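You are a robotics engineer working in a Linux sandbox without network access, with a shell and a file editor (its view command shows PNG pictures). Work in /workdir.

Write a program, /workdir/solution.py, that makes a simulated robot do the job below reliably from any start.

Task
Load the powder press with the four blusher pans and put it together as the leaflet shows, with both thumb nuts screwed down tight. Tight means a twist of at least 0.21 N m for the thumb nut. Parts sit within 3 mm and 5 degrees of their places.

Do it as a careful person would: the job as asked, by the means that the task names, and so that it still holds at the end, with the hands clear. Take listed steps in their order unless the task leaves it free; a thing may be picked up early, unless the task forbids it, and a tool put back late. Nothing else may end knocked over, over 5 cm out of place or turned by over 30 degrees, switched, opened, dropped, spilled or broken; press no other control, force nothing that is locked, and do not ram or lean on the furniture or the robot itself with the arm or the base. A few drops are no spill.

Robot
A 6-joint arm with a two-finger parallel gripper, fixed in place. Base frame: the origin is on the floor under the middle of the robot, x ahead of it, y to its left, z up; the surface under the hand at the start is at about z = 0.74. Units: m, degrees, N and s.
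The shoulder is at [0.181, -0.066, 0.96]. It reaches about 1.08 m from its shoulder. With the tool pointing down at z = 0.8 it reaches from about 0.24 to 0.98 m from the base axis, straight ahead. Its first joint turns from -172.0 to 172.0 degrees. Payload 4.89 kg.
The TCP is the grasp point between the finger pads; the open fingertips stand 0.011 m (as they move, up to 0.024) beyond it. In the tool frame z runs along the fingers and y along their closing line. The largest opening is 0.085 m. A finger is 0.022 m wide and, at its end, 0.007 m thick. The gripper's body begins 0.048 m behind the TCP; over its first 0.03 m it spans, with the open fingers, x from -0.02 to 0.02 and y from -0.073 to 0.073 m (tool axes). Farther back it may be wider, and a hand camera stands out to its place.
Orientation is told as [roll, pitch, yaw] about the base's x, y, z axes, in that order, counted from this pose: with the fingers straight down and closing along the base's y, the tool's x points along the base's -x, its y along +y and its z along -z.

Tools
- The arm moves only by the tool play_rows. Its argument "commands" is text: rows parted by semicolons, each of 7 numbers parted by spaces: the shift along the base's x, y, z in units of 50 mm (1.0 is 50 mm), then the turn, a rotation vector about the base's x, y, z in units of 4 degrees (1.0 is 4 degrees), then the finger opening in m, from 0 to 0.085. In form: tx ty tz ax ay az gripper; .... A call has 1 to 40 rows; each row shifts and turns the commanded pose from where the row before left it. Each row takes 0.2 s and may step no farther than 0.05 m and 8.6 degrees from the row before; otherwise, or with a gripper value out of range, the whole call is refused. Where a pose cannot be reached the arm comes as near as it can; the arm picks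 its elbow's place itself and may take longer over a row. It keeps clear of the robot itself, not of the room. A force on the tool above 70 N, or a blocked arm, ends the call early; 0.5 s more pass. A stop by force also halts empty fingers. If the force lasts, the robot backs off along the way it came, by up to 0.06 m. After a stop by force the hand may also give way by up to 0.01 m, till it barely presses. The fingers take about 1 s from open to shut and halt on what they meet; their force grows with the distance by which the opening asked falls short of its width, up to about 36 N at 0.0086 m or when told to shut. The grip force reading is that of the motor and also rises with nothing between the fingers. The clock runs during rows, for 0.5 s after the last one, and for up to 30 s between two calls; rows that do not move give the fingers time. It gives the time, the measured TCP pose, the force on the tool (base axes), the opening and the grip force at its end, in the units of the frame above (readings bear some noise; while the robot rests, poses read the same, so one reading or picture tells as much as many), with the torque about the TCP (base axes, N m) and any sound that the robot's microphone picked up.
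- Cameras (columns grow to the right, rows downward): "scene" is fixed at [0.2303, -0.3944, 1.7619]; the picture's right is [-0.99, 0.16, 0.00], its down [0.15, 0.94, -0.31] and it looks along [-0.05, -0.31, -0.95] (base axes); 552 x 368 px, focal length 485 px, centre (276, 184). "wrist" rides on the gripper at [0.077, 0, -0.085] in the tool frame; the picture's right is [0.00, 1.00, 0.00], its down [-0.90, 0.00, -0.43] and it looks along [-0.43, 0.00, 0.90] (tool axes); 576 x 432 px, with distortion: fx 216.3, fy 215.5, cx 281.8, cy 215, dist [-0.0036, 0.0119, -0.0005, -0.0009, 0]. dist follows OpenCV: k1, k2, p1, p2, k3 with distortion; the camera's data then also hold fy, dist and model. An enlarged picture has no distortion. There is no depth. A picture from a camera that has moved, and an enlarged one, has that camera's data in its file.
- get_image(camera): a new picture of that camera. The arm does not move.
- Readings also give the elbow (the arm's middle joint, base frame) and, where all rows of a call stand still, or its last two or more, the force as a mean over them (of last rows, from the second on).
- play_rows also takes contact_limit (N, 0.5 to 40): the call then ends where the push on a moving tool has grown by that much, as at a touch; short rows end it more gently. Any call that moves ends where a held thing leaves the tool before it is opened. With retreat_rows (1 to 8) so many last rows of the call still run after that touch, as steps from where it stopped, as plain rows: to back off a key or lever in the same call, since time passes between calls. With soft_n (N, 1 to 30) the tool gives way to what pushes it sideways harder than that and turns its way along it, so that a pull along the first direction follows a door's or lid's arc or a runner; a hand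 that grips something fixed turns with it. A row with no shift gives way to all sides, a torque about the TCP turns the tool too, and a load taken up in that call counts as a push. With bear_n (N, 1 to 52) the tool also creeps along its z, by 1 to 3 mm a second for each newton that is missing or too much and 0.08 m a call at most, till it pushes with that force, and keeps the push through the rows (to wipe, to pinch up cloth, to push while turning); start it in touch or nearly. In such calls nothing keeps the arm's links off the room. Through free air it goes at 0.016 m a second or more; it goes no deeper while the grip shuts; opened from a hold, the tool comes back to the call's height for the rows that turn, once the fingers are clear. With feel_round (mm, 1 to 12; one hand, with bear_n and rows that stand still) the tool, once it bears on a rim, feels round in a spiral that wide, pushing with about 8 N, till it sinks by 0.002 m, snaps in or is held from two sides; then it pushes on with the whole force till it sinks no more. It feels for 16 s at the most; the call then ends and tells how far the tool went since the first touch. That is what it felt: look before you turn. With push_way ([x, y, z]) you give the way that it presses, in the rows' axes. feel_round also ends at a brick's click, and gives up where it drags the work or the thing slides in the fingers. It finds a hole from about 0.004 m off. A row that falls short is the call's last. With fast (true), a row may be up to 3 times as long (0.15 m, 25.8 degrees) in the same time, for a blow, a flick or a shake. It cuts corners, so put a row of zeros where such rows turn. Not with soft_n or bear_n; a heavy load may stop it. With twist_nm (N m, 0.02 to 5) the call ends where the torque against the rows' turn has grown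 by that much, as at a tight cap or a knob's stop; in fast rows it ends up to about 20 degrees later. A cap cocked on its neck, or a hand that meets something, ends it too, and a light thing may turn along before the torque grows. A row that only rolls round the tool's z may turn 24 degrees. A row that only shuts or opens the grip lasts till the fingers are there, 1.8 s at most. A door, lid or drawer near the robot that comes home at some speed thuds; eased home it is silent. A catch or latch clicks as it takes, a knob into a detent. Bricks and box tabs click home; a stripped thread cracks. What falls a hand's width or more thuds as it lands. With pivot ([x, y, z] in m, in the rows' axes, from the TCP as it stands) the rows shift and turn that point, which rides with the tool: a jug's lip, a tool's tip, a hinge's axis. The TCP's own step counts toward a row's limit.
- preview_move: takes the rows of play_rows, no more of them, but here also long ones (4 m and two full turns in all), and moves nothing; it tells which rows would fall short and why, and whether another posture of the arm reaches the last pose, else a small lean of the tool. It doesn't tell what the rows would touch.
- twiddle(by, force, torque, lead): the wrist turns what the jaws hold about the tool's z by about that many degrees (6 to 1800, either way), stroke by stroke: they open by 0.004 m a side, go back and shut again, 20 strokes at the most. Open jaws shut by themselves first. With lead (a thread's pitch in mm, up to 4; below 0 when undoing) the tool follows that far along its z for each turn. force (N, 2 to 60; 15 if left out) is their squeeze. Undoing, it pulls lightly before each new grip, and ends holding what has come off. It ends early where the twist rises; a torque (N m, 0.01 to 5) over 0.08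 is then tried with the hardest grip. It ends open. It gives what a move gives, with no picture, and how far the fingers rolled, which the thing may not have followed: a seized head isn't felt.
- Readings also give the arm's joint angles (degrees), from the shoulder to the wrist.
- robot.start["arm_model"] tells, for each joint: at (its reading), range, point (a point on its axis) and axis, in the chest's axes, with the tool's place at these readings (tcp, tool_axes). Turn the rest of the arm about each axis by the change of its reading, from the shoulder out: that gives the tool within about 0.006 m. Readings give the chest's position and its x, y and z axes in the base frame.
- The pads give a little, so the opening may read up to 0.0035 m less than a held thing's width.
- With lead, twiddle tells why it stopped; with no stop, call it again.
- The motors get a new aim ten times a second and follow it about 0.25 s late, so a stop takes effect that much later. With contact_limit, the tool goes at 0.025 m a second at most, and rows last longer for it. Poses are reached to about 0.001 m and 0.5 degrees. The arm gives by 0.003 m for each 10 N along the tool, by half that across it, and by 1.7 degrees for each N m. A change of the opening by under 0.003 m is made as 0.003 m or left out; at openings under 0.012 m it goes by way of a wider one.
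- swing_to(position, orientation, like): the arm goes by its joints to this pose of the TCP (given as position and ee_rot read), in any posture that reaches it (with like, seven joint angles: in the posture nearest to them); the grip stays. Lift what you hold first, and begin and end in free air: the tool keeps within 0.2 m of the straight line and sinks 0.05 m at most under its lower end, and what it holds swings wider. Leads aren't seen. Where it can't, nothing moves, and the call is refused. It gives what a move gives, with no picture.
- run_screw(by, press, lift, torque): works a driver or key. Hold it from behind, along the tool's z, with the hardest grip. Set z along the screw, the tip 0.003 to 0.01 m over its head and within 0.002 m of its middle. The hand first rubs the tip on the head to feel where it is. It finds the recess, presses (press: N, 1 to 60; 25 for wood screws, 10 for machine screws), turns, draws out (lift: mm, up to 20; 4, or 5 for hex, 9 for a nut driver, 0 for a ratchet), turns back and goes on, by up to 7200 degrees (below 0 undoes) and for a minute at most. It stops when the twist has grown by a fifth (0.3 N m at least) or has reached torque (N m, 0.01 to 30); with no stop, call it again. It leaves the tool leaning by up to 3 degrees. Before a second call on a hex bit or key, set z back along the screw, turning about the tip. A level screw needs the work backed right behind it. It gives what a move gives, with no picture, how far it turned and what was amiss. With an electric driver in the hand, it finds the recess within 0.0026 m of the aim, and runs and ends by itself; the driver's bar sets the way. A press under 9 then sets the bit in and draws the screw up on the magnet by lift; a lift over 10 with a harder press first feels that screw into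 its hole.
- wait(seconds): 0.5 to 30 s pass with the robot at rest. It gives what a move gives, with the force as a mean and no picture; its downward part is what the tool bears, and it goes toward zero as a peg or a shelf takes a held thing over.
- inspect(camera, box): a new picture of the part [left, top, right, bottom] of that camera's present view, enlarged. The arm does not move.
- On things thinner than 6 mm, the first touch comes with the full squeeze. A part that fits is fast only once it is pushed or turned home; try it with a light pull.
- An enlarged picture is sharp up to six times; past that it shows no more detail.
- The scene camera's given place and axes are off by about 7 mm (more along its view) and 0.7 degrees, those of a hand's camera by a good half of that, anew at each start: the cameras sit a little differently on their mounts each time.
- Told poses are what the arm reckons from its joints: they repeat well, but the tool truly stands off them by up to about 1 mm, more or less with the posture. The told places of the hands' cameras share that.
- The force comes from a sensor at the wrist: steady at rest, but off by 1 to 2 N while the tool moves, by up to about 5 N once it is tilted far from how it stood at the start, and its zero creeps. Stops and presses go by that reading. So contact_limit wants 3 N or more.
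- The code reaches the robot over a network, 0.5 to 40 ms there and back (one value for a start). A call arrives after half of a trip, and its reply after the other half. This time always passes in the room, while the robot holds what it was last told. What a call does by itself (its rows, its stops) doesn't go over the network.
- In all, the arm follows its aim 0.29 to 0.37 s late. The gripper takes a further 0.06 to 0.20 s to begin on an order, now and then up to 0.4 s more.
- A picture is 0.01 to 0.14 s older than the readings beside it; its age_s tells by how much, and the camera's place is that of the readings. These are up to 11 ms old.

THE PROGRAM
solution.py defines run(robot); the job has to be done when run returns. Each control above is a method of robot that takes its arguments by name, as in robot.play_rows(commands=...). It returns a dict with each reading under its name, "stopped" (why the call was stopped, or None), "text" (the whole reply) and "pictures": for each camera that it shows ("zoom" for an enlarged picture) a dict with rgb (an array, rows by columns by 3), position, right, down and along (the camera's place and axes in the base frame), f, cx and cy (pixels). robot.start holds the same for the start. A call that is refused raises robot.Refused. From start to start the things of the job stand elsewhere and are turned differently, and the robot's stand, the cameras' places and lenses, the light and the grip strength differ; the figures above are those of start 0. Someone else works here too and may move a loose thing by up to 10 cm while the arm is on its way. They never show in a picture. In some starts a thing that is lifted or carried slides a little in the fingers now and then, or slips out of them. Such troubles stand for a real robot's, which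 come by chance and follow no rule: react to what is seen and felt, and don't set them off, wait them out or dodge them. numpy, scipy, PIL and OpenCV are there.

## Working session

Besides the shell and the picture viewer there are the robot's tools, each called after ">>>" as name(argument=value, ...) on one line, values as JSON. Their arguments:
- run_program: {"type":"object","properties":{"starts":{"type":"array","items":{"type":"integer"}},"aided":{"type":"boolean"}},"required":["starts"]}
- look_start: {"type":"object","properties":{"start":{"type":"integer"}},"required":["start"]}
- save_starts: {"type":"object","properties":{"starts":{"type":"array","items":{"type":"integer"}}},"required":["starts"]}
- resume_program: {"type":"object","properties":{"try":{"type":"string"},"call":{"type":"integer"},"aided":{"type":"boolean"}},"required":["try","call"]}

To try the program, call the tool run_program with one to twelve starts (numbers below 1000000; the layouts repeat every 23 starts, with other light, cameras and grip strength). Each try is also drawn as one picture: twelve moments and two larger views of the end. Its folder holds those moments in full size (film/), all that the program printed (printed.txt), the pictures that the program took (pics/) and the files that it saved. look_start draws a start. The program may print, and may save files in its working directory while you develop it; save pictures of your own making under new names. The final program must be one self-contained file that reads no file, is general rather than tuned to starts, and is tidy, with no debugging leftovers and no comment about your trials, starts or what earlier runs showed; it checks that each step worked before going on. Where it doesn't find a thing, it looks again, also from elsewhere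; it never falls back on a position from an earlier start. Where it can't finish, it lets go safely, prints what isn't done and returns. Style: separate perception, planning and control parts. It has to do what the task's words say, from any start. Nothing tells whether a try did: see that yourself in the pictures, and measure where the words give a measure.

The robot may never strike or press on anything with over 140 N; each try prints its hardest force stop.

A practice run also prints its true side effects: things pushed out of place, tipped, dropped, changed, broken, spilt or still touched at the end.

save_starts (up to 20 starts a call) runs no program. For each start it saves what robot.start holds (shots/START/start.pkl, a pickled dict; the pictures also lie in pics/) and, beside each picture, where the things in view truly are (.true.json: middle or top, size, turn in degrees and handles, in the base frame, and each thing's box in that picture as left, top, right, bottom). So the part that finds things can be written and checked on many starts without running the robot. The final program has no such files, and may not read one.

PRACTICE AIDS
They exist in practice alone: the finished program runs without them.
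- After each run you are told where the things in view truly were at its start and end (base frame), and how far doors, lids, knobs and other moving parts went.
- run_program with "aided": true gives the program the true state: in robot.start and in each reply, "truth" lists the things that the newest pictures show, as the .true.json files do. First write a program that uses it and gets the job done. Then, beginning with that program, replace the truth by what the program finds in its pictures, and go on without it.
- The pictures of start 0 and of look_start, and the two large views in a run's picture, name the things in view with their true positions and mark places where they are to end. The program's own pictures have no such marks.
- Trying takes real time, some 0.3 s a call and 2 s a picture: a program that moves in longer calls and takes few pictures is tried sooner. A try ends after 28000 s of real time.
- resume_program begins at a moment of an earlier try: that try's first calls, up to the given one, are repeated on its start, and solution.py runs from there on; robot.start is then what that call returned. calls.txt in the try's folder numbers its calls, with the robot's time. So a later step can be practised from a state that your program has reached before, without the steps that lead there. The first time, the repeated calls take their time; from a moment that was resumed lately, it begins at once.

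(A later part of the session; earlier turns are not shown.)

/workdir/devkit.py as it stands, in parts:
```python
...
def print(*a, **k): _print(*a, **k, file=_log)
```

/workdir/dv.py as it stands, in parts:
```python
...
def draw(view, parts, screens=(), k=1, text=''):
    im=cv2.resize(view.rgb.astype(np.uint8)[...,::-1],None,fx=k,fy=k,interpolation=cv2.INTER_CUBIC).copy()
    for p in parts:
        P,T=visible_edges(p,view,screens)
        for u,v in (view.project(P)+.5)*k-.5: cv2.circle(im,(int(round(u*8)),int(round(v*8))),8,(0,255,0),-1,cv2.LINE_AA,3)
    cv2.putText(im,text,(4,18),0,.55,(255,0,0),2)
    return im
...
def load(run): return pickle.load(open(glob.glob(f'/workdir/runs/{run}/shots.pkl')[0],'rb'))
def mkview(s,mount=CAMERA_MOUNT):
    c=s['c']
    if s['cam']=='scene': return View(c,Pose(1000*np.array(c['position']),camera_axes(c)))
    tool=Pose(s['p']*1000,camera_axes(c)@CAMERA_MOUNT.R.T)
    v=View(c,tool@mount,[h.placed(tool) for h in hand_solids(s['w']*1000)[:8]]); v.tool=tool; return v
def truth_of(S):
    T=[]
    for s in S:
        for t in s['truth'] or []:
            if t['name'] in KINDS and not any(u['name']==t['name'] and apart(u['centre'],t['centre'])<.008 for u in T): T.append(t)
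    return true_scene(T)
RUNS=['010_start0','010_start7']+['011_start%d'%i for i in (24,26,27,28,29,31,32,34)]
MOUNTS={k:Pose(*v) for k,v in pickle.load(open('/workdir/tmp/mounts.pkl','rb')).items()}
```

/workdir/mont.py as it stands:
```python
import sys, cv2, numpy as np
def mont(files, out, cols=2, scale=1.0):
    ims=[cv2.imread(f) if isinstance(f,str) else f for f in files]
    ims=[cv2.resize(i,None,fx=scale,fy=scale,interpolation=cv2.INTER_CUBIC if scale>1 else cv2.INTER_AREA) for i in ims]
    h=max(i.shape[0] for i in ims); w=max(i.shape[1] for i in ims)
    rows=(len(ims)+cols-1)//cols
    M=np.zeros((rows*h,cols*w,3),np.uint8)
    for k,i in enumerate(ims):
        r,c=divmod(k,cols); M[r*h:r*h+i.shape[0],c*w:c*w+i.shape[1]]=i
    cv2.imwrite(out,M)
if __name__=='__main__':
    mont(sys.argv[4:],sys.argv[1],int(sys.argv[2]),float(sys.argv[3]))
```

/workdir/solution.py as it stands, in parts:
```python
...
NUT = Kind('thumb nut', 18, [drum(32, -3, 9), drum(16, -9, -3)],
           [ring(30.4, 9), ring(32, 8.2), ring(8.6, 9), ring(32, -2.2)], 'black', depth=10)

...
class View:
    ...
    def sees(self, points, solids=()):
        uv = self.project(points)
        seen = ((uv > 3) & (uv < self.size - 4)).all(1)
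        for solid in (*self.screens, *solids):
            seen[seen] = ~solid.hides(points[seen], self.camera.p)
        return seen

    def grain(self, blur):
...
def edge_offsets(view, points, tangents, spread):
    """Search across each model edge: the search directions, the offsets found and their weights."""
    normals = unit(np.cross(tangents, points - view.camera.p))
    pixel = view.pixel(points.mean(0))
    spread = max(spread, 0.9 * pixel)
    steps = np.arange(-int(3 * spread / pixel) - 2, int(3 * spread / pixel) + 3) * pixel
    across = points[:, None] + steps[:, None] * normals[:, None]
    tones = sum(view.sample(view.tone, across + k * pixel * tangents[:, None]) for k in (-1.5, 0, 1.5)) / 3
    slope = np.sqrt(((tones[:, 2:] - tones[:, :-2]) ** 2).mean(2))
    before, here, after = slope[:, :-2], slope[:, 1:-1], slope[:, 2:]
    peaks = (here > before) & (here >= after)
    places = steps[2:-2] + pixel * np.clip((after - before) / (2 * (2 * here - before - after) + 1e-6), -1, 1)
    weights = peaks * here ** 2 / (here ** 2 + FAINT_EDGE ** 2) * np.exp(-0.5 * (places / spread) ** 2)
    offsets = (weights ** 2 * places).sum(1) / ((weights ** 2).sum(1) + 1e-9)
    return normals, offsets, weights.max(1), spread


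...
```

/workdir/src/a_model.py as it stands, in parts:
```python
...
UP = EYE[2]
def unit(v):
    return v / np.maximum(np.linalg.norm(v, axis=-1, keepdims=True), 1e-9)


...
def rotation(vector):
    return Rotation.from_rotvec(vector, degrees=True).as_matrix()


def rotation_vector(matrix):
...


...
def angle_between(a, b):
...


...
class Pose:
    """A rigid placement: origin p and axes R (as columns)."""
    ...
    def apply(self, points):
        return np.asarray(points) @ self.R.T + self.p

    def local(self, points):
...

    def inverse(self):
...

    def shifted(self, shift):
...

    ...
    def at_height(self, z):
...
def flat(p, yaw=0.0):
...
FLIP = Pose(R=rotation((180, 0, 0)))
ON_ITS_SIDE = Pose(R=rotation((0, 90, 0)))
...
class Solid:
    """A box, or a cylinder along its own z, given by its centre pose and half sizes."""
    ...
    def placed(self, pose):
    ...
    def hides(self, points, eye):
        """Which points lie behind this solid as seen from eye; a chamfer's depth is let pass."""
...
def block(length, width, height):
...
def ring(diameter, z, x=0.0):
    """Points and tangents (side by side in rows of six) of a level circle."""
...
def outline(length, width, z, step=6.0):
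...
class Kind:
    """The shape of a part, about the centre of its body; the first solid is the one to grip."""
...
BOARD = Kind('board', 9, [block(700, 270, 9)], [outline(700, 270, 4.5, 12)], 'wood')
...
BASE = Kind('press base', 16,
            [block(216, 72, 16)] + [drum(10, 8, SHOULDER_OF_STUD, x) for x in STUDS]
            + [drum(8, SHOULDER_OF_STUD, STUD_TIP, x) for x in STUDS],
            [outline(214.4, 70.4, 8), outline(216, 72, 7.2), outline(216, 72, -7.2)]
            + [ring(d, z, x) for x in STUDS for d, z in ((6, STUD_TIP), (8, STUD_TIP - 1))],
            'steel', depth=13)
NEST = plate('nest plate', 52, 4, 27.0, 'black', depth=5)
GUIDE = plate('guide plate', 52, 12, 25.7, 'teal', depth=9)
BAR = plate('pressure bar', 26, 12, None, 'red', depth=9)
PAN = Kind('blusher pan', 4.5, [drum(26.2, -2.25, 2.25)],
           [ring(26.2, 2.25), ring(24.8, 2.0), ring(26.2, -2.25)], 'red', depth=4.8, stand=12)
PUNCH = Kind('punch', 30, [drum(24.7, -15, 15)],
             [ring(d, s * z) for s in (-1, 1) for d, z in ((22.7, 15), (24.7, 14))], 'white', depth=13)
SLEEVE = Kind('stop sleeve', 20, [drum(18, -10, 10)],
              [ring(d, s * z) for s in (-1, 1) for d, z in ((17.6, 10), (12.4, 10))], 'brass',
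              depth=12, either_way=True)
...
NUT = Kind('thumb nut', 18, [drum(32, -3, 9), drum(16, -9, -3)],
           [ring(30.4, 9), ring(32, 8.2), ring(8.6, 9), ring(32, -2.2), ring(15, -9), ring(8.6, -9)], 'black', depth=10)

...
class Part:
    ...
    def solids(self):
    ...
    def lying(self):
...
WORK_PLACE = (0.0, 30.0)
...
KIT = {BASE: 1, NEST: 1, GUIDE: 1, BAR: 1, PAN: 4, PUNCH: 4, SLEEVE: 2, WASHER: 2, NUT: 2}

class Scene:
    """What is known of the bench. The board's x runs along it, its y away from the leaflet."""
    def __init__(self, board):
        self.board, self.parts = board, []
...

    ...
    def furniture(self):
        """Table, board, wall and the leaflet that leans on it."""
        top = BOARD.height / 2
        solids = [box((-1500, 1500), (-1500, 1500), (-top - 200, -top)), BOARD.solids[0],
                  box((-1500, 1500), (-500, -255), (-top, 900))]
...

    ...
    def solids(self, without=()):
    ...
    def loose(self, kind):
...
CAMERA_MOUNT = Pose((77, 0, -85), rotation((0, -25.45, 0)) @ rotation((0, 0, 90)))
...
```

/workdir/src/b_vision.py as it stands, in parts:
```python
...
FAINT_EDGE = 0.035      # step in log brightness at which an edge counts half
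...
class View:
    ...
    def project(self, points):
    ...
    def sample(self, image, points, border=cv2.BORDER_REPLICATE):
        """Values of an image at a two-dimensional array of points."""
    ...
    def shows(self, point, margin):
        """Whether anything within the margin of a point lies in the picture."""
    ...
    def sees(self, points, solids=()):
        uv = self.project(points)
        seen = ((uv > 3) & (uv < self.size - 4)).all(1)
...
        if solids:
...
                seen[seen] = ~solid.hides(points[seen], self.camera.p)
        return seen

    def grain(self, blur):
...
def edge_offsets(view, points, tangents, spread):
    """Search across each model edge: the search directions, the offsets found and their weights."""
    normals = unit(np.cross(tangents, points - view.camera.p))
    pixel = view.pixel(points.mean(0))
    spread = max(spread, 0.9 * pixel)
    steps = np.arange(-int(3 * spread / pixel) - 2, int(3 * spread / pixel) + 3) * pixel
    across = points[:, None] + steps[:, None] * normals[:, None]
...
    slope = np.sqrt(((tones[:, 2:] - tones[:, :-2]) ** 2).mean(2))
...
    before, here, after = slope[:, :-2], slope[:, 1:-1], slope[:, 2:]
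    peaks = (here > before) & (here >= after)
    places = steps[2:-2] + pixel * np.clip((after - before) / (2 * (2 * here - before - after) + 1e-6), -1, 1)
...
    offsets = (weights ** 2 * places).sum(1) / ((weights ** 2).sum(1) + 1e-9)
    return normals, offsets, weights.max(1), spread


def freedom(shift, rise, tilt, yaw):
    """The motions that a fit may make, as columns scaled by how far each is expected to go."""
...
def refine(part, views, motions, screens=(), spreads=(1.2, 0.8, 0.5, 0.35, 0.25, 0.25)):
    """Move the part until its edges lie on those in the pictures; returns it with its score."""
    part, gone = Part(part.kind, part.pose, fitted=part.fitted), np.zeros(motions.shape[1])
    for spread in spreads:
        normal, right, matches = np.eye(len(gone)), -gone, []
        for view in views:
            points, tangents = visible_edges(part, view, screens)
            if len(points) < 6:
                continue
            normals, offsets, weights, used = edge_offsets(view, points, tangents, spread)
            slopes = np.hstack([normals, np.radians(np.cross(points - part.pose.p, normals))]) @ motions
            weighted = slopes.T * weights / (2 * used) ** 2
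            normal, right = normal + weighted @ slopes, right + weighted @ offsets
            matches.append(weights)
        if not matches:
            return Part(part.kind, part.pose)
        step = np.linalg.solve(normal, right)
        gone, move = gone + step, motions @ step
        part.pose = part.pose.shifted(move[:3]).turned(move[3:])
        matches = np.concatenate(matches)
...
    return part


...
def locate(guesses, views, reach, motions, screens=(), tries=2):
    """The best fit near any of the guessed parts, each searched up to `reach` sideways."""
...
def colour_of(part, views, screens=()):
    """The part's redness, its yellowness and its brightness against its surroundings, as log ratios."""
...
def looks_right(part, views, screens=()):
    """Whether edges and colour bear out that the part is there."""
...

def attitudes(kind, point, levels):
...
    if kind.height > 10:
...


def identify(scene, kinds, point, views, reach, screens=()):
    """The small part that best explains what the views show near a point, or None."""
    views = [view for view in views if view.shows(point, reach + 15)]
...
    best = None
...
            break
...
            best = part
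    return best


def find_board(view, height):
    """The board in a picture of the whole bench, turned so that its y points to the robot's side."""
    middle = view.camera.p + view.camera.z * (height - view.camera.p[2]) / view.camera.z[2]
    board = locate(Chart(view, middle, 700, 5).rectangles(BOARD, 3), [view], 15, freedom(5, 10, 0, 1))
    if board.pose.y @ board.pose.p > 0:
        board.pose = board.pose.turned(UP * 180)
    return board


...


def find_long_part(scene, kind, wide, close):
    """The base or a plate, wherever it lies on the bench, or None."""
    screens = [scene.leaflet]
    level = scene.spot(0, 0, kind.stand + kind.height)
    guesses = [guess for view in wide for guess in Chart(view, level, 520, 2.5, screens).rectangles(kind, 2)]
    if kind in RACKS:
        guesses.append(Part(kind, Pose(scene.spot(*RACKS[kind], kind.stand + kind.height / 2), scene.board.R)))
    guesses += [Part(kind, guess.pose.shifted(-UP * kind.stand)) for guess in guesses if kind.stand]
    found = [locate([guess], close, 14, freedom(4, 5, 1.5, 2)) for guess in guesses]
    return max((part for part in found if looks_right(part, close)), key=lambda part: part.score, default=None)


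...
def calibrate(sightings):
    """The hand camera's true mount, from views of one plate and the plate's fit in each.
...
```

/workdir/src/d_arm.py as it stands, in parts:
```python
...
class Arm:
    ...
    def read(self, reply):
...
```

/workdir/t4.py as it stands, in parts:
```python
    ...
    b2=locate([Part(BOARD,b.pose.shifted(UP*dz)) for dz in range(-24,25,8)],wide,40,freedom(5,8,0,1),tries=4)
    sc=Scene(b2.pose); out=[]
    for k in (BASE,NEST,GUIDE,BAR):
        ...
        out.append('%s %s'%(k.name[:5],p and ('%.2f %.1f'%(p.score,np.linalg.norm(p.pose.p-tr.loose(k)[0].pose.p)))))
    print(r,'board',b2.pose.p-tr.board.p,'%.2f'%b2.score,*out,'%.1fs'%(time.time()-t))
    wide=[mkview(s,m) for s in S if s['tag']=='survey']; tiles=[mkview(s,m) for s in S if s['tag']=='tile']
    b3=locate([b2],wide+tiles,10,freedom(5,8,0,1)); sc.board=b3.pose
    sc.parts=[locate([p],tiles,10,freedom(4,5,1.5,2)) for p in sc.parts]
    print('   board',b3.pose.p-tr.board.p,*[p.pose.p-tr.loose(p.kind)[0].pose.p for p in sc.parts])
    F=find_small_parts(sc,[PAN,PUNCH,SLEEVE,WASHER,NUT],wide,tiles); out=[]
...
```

View /workdir/tmp/a.png

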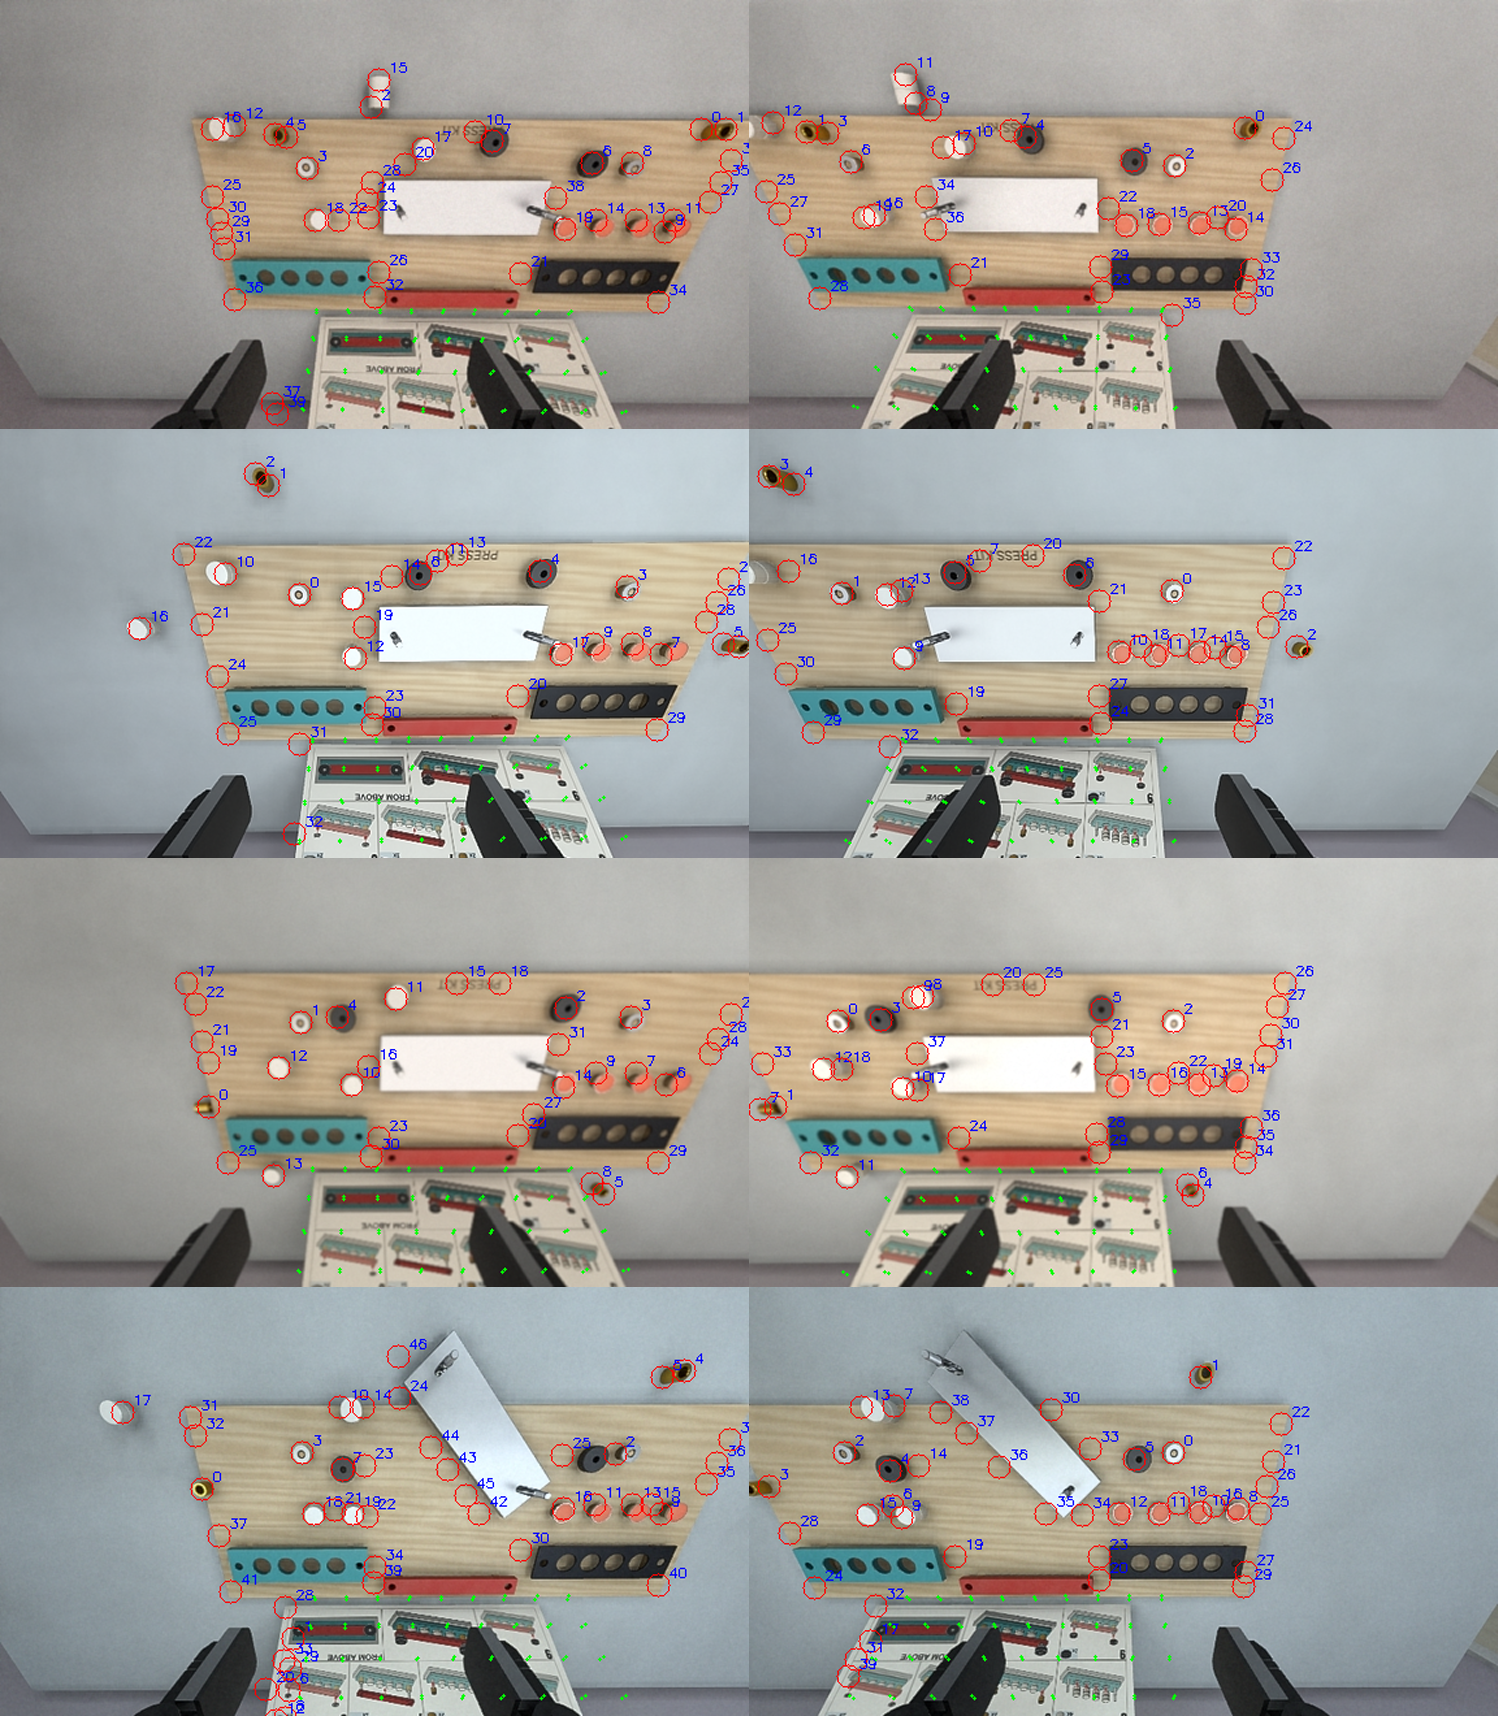

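```bash
cd /workdir; python3 - <<'E'
s=open('src/b_vision.py').read()
s=s.replace('''        for solid in (*self.screens, *solids):
            seen[seen] = ~solid.hides(points[seen], self.camera.p)
        return seen
''','''        solids, middle = [*self.screens, *solids], points.mean(0)
        if solids:
            ray, offsets = self.camera.p - middle, np.array([solid.pose.p for solid in solids]) - middle
            off_ray = offsets - np.outer(np.clip(offsets @ ray / (ray @ ray), 0, 1), ray)
            sizes = np.linalg.norm([solid.half for solid in solids], axis=1)
            near = np.linalg.norm(off_ray, axis=1) < sizes + np.linalg.norm(points - middle, axis=1).max()
            for solid in itertools.compress(solids, near):
                seen[seen] = ~solid.hides(points[seen], self.camera.p)
        return seen
''')
s=s.replace('''    tones = sum(view.sample(view.tone, across + k * pixel * tangents[:, None]) for k in (-1.5, 0, 1.5)) / 3
    slope = np.sqrt(((tones[:, 2:] - tones[:, :-2]) ** 2).mean(2))
''','''    strips = [view.sample(view.tone, across + k * pixel * tangents[:, None]) for k in (-1.5, 0, 1.5)]
    tones = sum(strips) / 3
    slope = np.sqrt(((tones[:, 2:] - tones[:, :-2]) ** 2).mean(2))
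    askew = ((strips[2] - strips[0]) ** 2).mean(2)[:, 2:-2]
''').replace('''    weights = peaks * here ** 2 / (here ** 2 + FAINT_EDGE ** 2) * np.exp(-0.5 * (places / spread) ** 2)
''','''    strengths = np.maximum(here ** 2 - askew, 0) / (here ** 2 + askew + FAINT_EDGE ** 2)
    weights = peaks * strengths * np.exp(-0.5 * (places / spread) ** 2)
''').replace("part.score = matches.sum() / (len(matches) + 5)","part.score = matches.sum() / (len(matches) + 5) - min(0.004 * gone @ gone, 0.15)")
a=s.index('def attitudes'); b=s.index('def find_board')
s=s[:a]+'''def attitudes(kind, point, levels):
    """Guesses at how a small part may rest at a point, in groups: standing, upside down, lying."""
    groups = [[Pose((*point[:2], level + kind.height / 2)) for level in levels]]
    if kind is NUT:
        groups.append([pose @ FLIP for pose in groups[0]])
    if kind.height > 10:
        groups.append([flat((*point[:2], level + kind.width / 2), yaw) @ ON_ITS_SIDE
                       for level in levels for yaw in range(0, 360 if kind is NUT else 180, 20)])
    return [[Part(kind, pose) for pose in group] for group in groups]


def identify(scene, kinds, point, views, reach, screens=()):
    """The small part that best explains what the views show near a point, or None."""
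    views = [view for view in views if view.shows(point, reach + 15)]
    groups = [group for kind in kinds for group in attitudes(kind, point, scene.levels(kind, point))]
    best = None
    for group in sorted(groups, key=lambda group: group[0].lying):
        if best and best.score > 0.62 and group[0].lying:
            break
        part = locate(group, views, reach, freedom(3, 1.5, 2, 8), screens)
        if (not best or part.score > best.score) and looks_right(part, views, screens):
            best = part
    return best


'''+s[b:]
s=s.replace("LEAFLET.placed(scene.board)","scene.leaflet")
s=s.replace('''def find_long_part''','''def find_leaflet(scene, views):
    """Where along the back of the board the leaflet stands."""
    slide = np.zeros((6, 1))
    slide[:3, 0] = 10 * scene.board.x
    guesses = [Part(LEAFLET, (scene.board @ LEAFLET_PLACE).shifted(scene.board.x * x)) for x in range(-90, 91, 6)]
    return max((refine(guess, views, slide, spreads=(4, 2)) for guess in guesses), key=lambda part: part.score)


def find_long_part''')
open('src/b_vision.py','w').write(s)
m=open('src/a_model.py').read()
m=m.replace("LEAFLET = Solid(Pose((0, -212, 140), rotation((24.5, 0, 0))), np.array([213.0, 4.0, 162.0]))\n","LEAFLET_PLACE = Pose((0, -209, 140), rotation((-65.5, 0, 0)))\n")
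m=m.replace("BASE = Kind(","LEAFLET = Kind('leaflet', 4, [block(420, 318, 4)], [outline(420, 318, 2, 12)], 'white')\nBASE = Kind(")
m=m.replace("self.board, self.parts = board, []","self.board, self.parts = board, []\n        self.leaflet = block(540, 318, 4).placed(board @ LEAFLET_PLACE)")
m=m.replace(''', (-top, 900)), LEAFLET]
        return [solid.placed(self.board) for solid in solids]''',''', (-top, 900))]
        return [solid.placed(self.board) for solid in solids] + [self.leaflet]''')
m=m.replace("ring(8.6, 9), ring(32, -2.2)]","ring(8.6, 9), ring(32, -2.2), ring(15, -9), ring(8.6, -9)]")
open('src/a_model.py','w').write(m)
E
cat > t2.py <<'E'
from dv import *
M={}
for r in RUNS:
    S=load(r); sc=truth_of(S); g=sc.loose(GUIDE)[0]; t=time.time()
    vs=[mkview(s) for s in S if s['tag']=='cal']; out=[]
    for reach in (14,3):
        sight=[(v,locate([Part(GUIDE,g.pose.shifted(UP*dz)) for dz in ((-6,0,6) if reach>5 else (0,))],[v],reach,freedom(3,4,1,1))) for v in vs]
        m,pose,miss=calibrate(sight); g=Part(GUIDE,pose)
        for v in vs: v.camera=v.tool@m
        out+=['sc %.2f miss %.2f'%(min(f.score for _,f in sight),miss),m.p-CAMERA_MOUNT.p]
    M[r]=(m.p,m.R); print(r,*out,'err',pose.p-sc.loose(GUIDE)[0].pose.p)
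    wide=[mkview(s,m) for s in S if s['tag']=='survey']
    L=find_leaflet(sc,wide); L2=refine(L,wide,freedom(8,8,3,2),spreads=(6,4,3,2,1,1)); rel=sc.board.inverse()@L2.pose
    print('     leaflet',sc.board.local(L.pose.p),'%.2f'%L.score,rel.p,rotation_vector(rel.R),'%.2f'%L2.score, 'foot',rel.apply((0,159,2)))
pickle.dump(M,open('tmp/mounts.pkl','wb'))
E
python3 t2.py
```

```text
010_start0 sc 0.72 miss 0.07 [ 2.07  3.79 -0.41] sc 0.72 miss 0.07 [ 2.12  3.82 -0.43] err [-0.11 -0.03 -0.15]
     leaflet [  -0.32 -209.    140.  ] 0.41 [  -0.15 -217.99  130.63] [-62.24   0.24   0.05] 0.70 foot [  -0.58 -142.16   -9.14]
010_start7 sc 0.70 miss 0.05 [3.55 1.78 1.79] sc 0.70 miss 0.05 [3.54 1.75 1.77] err [ 0.09  0.05 -0.68]
     leaflet [  11.32 -209.    140.  ] 0.30 [  11.28 -209.53  139.2 ] [-63.57   0.13   0.  ] 0.39 foot [  11.1  -136.96   -2.29]
011_start24 sc 0.69 miss 0.07 [-0.3  -0.09 -1.2 ] sc 0.69 miss 0.07 [-0.27 -0.1  -1.19] err [-0.51  0.19  0.22]
     leaflet [   5.16 -209.    140.  ] 0.31 [   2.77 -219.09  125.32] [-62.88  -0.1   -0.14] 0.56 foot [   3.22 -144.83  -15.29]
011_start26 sc 0.79 miss 0.07 [-3.19  2.99  6.42] sc 0.79 miss 0.06 [-3.17  2.97  6.43] err [-0.28  0.68 -0.1 ]
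     leaflet [  -6.54 -209.    140.  ] 0.35 [  -9.63 -219.3   127.08] [-62.45   0.26  -0.  ] 0.61 foot [  -9.97 -144.    -12.98]
011_start27 sc 0.78 miss 0.07 [-1.82 -2.53  3.32] sc 0.78 miss 0.07 [-1.78 -2.57  3.33] err [ 1.31 -0.06  0.68]
     leaflet [   0.6 -209.   140. ] 0.46 [   1.49 -218.47  130.88] [-61.8   -0.11  -0.04] 0.83 foot [   1.74 -141.56   -8.3 ]
011_start28 sc 0.70 miss 0.04 [-1.74 -2.79 -1.51] sc 0.70 miss 0.04 [-1.72 -2.8  -1.51] err [ 0.21  0.01 -0.36]
     leaflet [   0.45 -209.    140.  ] 0.42 [   0.83 -217.39  130.72] [-62.56  -0.16   0.03] 0.72 foot [   0.98 -142.36   -9.48]
011_start29 sc 0.62 miss 0.09 [-3.58  1.97  8.2 ] sc 0.62 miss 0.09 [-3.57  1.93  8.2 ] err [ 0.69 -0.04 -1.08]
     leaflet [   0.38 -209.    140.  ] 0.39 [   0.87 -219.01  130.25] [-61.63  -0.    -0.1 ] 0.75 foot [   1.09 -141.7    -8.7 ]
011_start31 sc 0.74 miss 0.06 [0.4  0.04 2.13] sc 0.75 miss 0.07 [0.38 0.07 2.12] err [ 0.07 -0.04 -0.23]
     leaflet [  30.56 -209.    140.  ] 0.35 [  35.42 -217.17  129.24] [-61.9    1.13  -0.67] 0.59 foot [  35.44 -140.52  -10.08]
011_start32 sc 0.76 miss 0.07 [-3.04  2.24  1.84] sc 0.77 miss 0.08 [-3.08  2.23  1.82] err [ 0.51 -0.4   0.69]
     leaflet [ -59.4 -209.   140. ] 0.36 [ -59.35 -210.94  133.68] [-64.12  -0.56   1.05] 0.50 foot [ -60.94 -139.76   -8.5 ]
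011_start34 sc 0.67 miss 0.06 [-5.24 -1.37 -0.23] sc 0.67 miss 0.06 [-5.2  -1.35 -0.21] err [ 0.01  0.03 -0.15]
     leaflet [   0.11 -209.    140.  ] 0.52 [   0.31 -216.81  130.81] [-62.83  -0.1    0.  ] 0.84 foot [   0.44 -142.41   -9.72]
```

```bash
cd /workdir; sed -i 's/LEAFLET_PLACE = .*/LEAFLET_PLACE = Pose((0, -218, 130), rotation((-62, 0, 0)))/; s/\[block(420, 318, 4)\], \[outline(420, 318, 2, 12)\]/[block(428, 316, 5)], [outline(420, 308, 2, 12)]/; s/block(540, 318, 4)/block(560, 316, 5)/' src/a_model.py
python3 - <<'E'
s=open('t4.py').read()
s=s.replace("sc=Scene(b2.pose); out=[]","sc=Scene(b2.pose); L=find_leaflet(sc,wide); sc.leaflet=L.solids()[0]; out=['leaf %.0f %.2f'%(sc.board.local(L.pose.p)[0],L.score)]")
s=s.replace("sc.board=b3.pose","sc.board=b3.pose.at_height(744.5)")
s=s.replace("    print('   board'","    #print('   board'")
s=s.replace("'board',b2.pose.p-tr.board.p,'%.2f'%b2.score,*out,","out[0],")
open('t4.py','w').write(s)
E
python3 t4.py; cat > t6.py <<'E'
from dv import *
import collections
E=collections.defaultdict(list); ims=[]
for r in RUNS:
    S=load(r); sc=truth_of(S); m=MOUNTS[r]
    for i,s in enumerate(S):
        if s['tag'].startswith('hover '):
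            vs=[mkview(x,m) for x in S[i-1:i+1] if x['tag'].split(' ',1)[-1]==s['tag'][6:]]; v=vs[-1]
            c=[p for p in sc.parts if p.kind.name==s['tag'][6:]]
            p=min(c,key=lambda p:np.linalg.norm(v.project(p.pose.p)-v.size/2)); scr=sc.solids([p]); t=time.time()
            if p.kind.round: f=identify(sc,[p.kind],p.pose.p+(4,-3,0),vs,16,scr)
            else: f=locate([Part(p.kind,p.pose.shifted((4,-3,0)))],vs,12,freedom(3,2,1.5,2),scr)
            if f is None: print('MISS',r,s['tag'],p.lying); ims+=[draw(x,[p]) for x in vs]; continue
            a=min(angle_between(p.pose.z,f.pose.z),angle_between(-p.pose.z,f.pose.z))
            E[p.kind.name+' L'*int(p.lying)].append([*(f.pose.p-p.pose.p),a,f.score,time.time()-t])
            if p.lying or a>3 or np.linalg.norm(f.pose.p-p.pose.p)>2: print(r,p.kind.name,p.lying,f.pose.p-p.pose.p,'%.1f %.2f'%(a,f.score)); ims+=[draw(x,[f]) for x in vs]
for k,a in E.items(): a=np.array(a); print('%-16s'%k,len(a),'mean',a.mean(0),'sd',a.std(0)[:3],'minscore %.2f'%a[:,4].min())
mont(ims[:24],'tmp/a.png',6,.5)
E
python3 t6.py
```

```text
010_start0 leaf 1 0.52 4.5s
   pan: 0.67 0.65 0.63 0.61 punch: 0.64 0.63 0.63 0.60(3,0°) sleeve: 0.66 0.51L washer: 0.73 0.72 nut: 0.74 0.73 0.35L 29.5s
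010_start7 leaf 1 0.32 4.3s
   pan: 0.67 0.65(3,3°) 0.65 0.55 punch: 0.67 0.63 0.63 0.57 sleeve: 0.68 0.36(3,1°) washer: 0.72 0.71 nut: 0.74 0.72 24.6s
011_start24 leaf 1 0.36 4.3s
   pan: 0.70 0.67 0.67 0.65 punch: 0.71 0.68 0.66 0.56L sleeve: 0.65 0.64 washer: 0.73 0.69 nut: 0.74 0.69 32.6s
011_start26 leaf -9 0.42 4.2s
   pan: 0.69 0.66 0.65 0.60 punch: 0.67 0.67 0.63 0.61 sleeve: 0.67 0.53L(11,90°) washer: 0.73 0.72 nut: 0.78 0.77 26.8s
011_start27 leaf 1 0.54 4.3s
   pan: 0.64 0.61 0.55 punch: 0.68 0.64 0.62 0.44L sleeve: 0.72 0.40 washer: 0.72 0.71 nut: 0.77 0.74 30.4s
011_start28 leaf 0 0.51 4.3s
   pan: 0.69 0.65(3,1°) 0.64 0.62 punch: 0.68 0.66 0.64 0.62 sleeve: 0.66 0.65 washer: 0.74 0.70 nut: 0.75 0.73 0.42L 38.1s
011_start29 leaf 1 0.49 4.5s
   pan: 0.61 0.59 0.59 0.55 punch: 0.63 0.60 0.60 0.58 sleeve: 0.47 0.35L washer: 0.72 0.70 nut: 0.69 0.67 31.9s
011_start31 leaf 34 0.44 4.2s
   pan: 0.63 0.61 0.60 0.58 punch: 0.68 0.66 0.64 0.61L sleeve: 0.70 0.64 washer: 0.72 0.72 nut: 0.76 0.75 30.2s
011_start32 leaf -49 0.41 4.2s
   pan: 0.68 0.67 0.64(3,2°) 0.63 punch: 0.68 0.66 0.65 0.65 sleeve: 0.69 0.67 washer: 0.73 0.73 nut: 0.78 0.44 28.9s
011_start34 leaf -1 0.57 4.1s
   pan: 0.61 0.61 0.61 0.54 punch: 0.66 0.66 0.64 0.64 sleeve: 0.58L 0.43L(0,6°) washer: 0.75 0.72 nut: 0.72 0.71 0.45L 32.7s
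010_start0 stop sleeve True [-0.01 -0.06 -0.44] 0.2 0.72
010_start7 press base False [ 0.61  0.32 -2.39] 0.4 0.70
011_start24 punch True [0.43 0.65 0.54] 1.3 0.52
011_start26 press base False [-0.44  0.21 -1.96] 0.5 0.67
MISS 011_start27 hover punch True
011_start27 press base False [ 0.83 -1.24 -2.81] 1.3 0.70
011_start28 press base False [ 0.35 -0.6  -3.75] 1.3 0.63
011_start29 stop sleeve True [ 0.16 -0.48 -1.09] 0.6 0.54
011_start29 press base False [ 0.85  0.4  -2.23] 0.2 0.67
011_start29 blusher pan False [ 0.41  0.4  -1.93] 0.3 0.83
011_start31 punch True [ 0.41  0.42 -0.19] 0.3 0.73
011_start32 press base False [ 0.81 -0.91 -3.66] 1.3 0.64
011_start34 stop sleeve True [-0.65  0.12 -0.98] 1.4 0.62
011_start34 press base False [ 0.12 -0.77 -3.49] 0.9 0.63
011_start34 stop sleeve True [-0.18 -0.11 -0.26] 1.2 0.60
punch            37 mean [0.24 0.03 0.16 0.23 0.75 0.05] sd [0.44 0.25 0.39] minscore 0.65
guide plate      10 mean [0.3  0.01 0.08 0.42 0.68 0.06] sd [0.47 0.3  0.43] minscore 0.58
stop sleeve      16 mean [ 0.26  0.12 -0.03  0.44  0.76  0.04] sd [0.52 0.36 0.69] minscore 0.72
press base       10 mean [ 0.25 -0.22 -2.51  0.77  0.67  0.06] sd [0.48 0.57 0.83] minscore 0.63
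pressure bar     10 mean [0.37 0.1  0.41 0.37 0.69 0.04] sd [0.53 0.19 0.55] minscore 0.62
nest plate       10 mean [ 0.16  0.05 -0.13  0.15  0.77  0.06] sd [0.48 0.23 0.69] minscore 0.69
blusher pan      11 mean [ 0.27  0.09 -1.25  0.42  0.78  0.05] sd [0.48 0.34 0.37] minscore 0.70
stop sleeve L    4 mean [-0.17 -0.13 -0.7   0.85  0.62  0.13] sd [0.3  0.22 0.35] minscore 0.54
punch L          2 mean [0.42 0.53 0.18 0.78 0.62 0.1 ] sd [0.01 0.12 0.36] minscore 0.52
```

View /workdir/tmp/a.png

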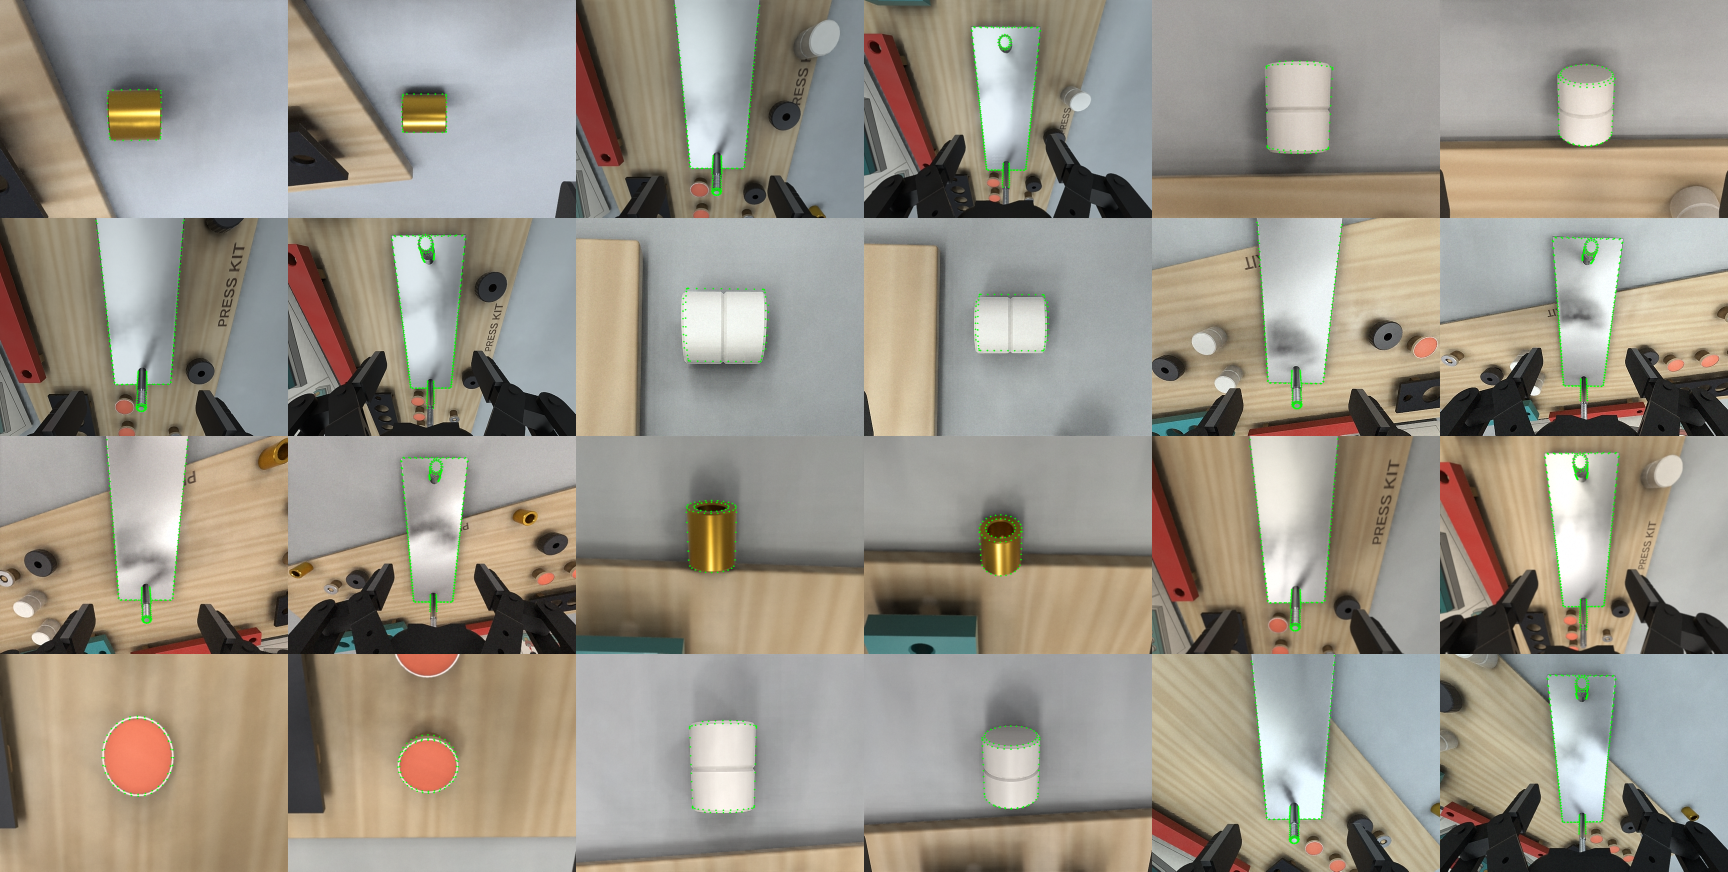

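```bash
cd /workdir; cat > t7.py <<'E'
from dv import *
import collections
# radial profiles of edge strength at true heights, xy fitted
def peaks(P,T,out,v,part):
    seen=v.sees(P,part.solids())
    if seen.sum()<6: return None
    s=np.arange(-2.5,2.51,.1); t=v.sample(v.tone,P[seen][:,None]+s[:,None]*out[seen][:,None])
    return np.sqrt((np.diff(t,axis=1)**2).mean(2)).mean(0)
prof=collections.defaultdict(list); ax=[]
Z={BASE:757,PAN:763.25,BAR:765,GUIDE:765,NEST:761}
for r in RUNS:
    S=load(r); sc=truth_of(S); m=MOUNTS[r]
    for i,s in enumerate(S):
        if s['tag'].startswith('hover '):
            vs=[mkview(x,m) for x in S[i-1:i+1] if x['tag'].split(' ',1)[-1]==s['tag'][6:]]; v=vs[-1]
            c=[p for p in sc.parts if p.kind.name==s['tag'][6:]]
            p=min(c,key=lambda p:np.linalg.norm(v.project(p.pose.p)-v.size/2)); k=p.kind
            if p.lying:
                f=locate([p],vs,3,freedom(2,1,1,4))
                if k is PUNCH:
                    z=np.arange(-17,17.1,.25); up=unit(vs[0].camera.p-f.pose.p); up=unit(up-f.pose.z*(up@f.pose.z))
                    t=vs[0].sample(vs[0].tone,(f.pose.p+up*12.35+z[:,None]*f.pose.z)[None])[0].mean(1); mid=abs(z)<8
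                    print(r,'groove at',z[mid][t[mid].argmin()],(np.maximum(np.median(t[mid])-t[mid]-.03,0)@z[mid]/np.maximum(np.median(t[mid])-t[mid]-.03,0).sum()).round(2),'score %.2f'%f.score,colour_of(f,vs))
                continue
            if k is BASE and p.pose.p[2]>757.5: continue
            f=locate([Part(k,p.pose.at_height(Z.get(k,p.pose.p[2])))],vs,3,freedom(2,.01,.01,1))
            E={BASE:[('top',outline(216,72,8)),('tip',ring(8,73,-88)),('tip',ring(8,73,88))],BAR:[('top',outline(200,26,6)),('hole',ring(12,6,88)),('hole',ring(12,6,-88))],GUIDE:[('top',outline(200,52,6)),('hole',ring(26,6,54)),('hole',ring(26,6,-54))],NEST:[('top',outline(200,52,2)),('hole',ring(28,2,54)),('hole',ring(28,2,-54))],PAN:[('top',ring(26,2.25))],PUNCH:[('top',ring(24,15))],SLEEVE:[('top',ring(18,10)),('bore',ring(12,10))]}.get(k,[])
            for n,e in E:
                P=f.pose.apply(e[:,:3]); T=e[:,3:]@f.pose.R.T; g=peaks(P,T,np.cross(T,f.pose.z),vs[0],f)
                if g is not None: prof[k.name+' '+n].append(g/g.max())
s=np.arange(-2.45,2.5,.1)
for k,g in prof.items():
    g=np.mean(g,0); pk=[i for i in range(1,49) if g[i]>g[i-1] and g[i]>=g[i+1] and g[i]>.15]
    print(k,[(round(s[i]+.05*(g[i+1]-g[i-1])/(2*g[i]-g[i-1]-g[i+1]),2),round(float(g[i]),2)) for i in pk])
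E
python3 t7.py 2>&1 | sed 's/np.float64//g'
```

```text
011_start24 groove at -0.25 -0.18 score 0.73 [0.04 0.05 0.24]
011_start27 groove at -0.25 -0.28 score 0.82 [-0.    0.03  0.27]
011_start31 groove at -0.25 -0.15 score 0.73 [0.03 0.03 0.21]
punch top [((-0.67), 0.36), ((0.26), 0.95)]
guide plate top [((0.05), 0.99)]
guide plate hole [((-0.21), 0.74), ((-0.08), 0.75), ((0.75), 0.93)]
stop sleeve top [((-0.23), 0.9)]
stop sleeve bore [((-1.14), 0.42), ((0.1), 0.93)]
press base top [((-1.1), 0.97)]
press base tip [((-0.92), 0.96), ((1.06), 0.34), ((1.83), 0.29)]
pressure bar top [((0.05), 0.99)]
pressure bar hole [((-0.86), 0.69), ((-0.69), 0.69), ((0.17), 0.92), ((0.31), 0.91)]
nest plate top [((-0.1), 0.92)]
nest plate hole [((-0.24), 0.85), ((0.3), 0.77), ((0.53), 0.77)]
blusher pan top [((-0.57), 0.94), ((0.07), 0.75)]
```

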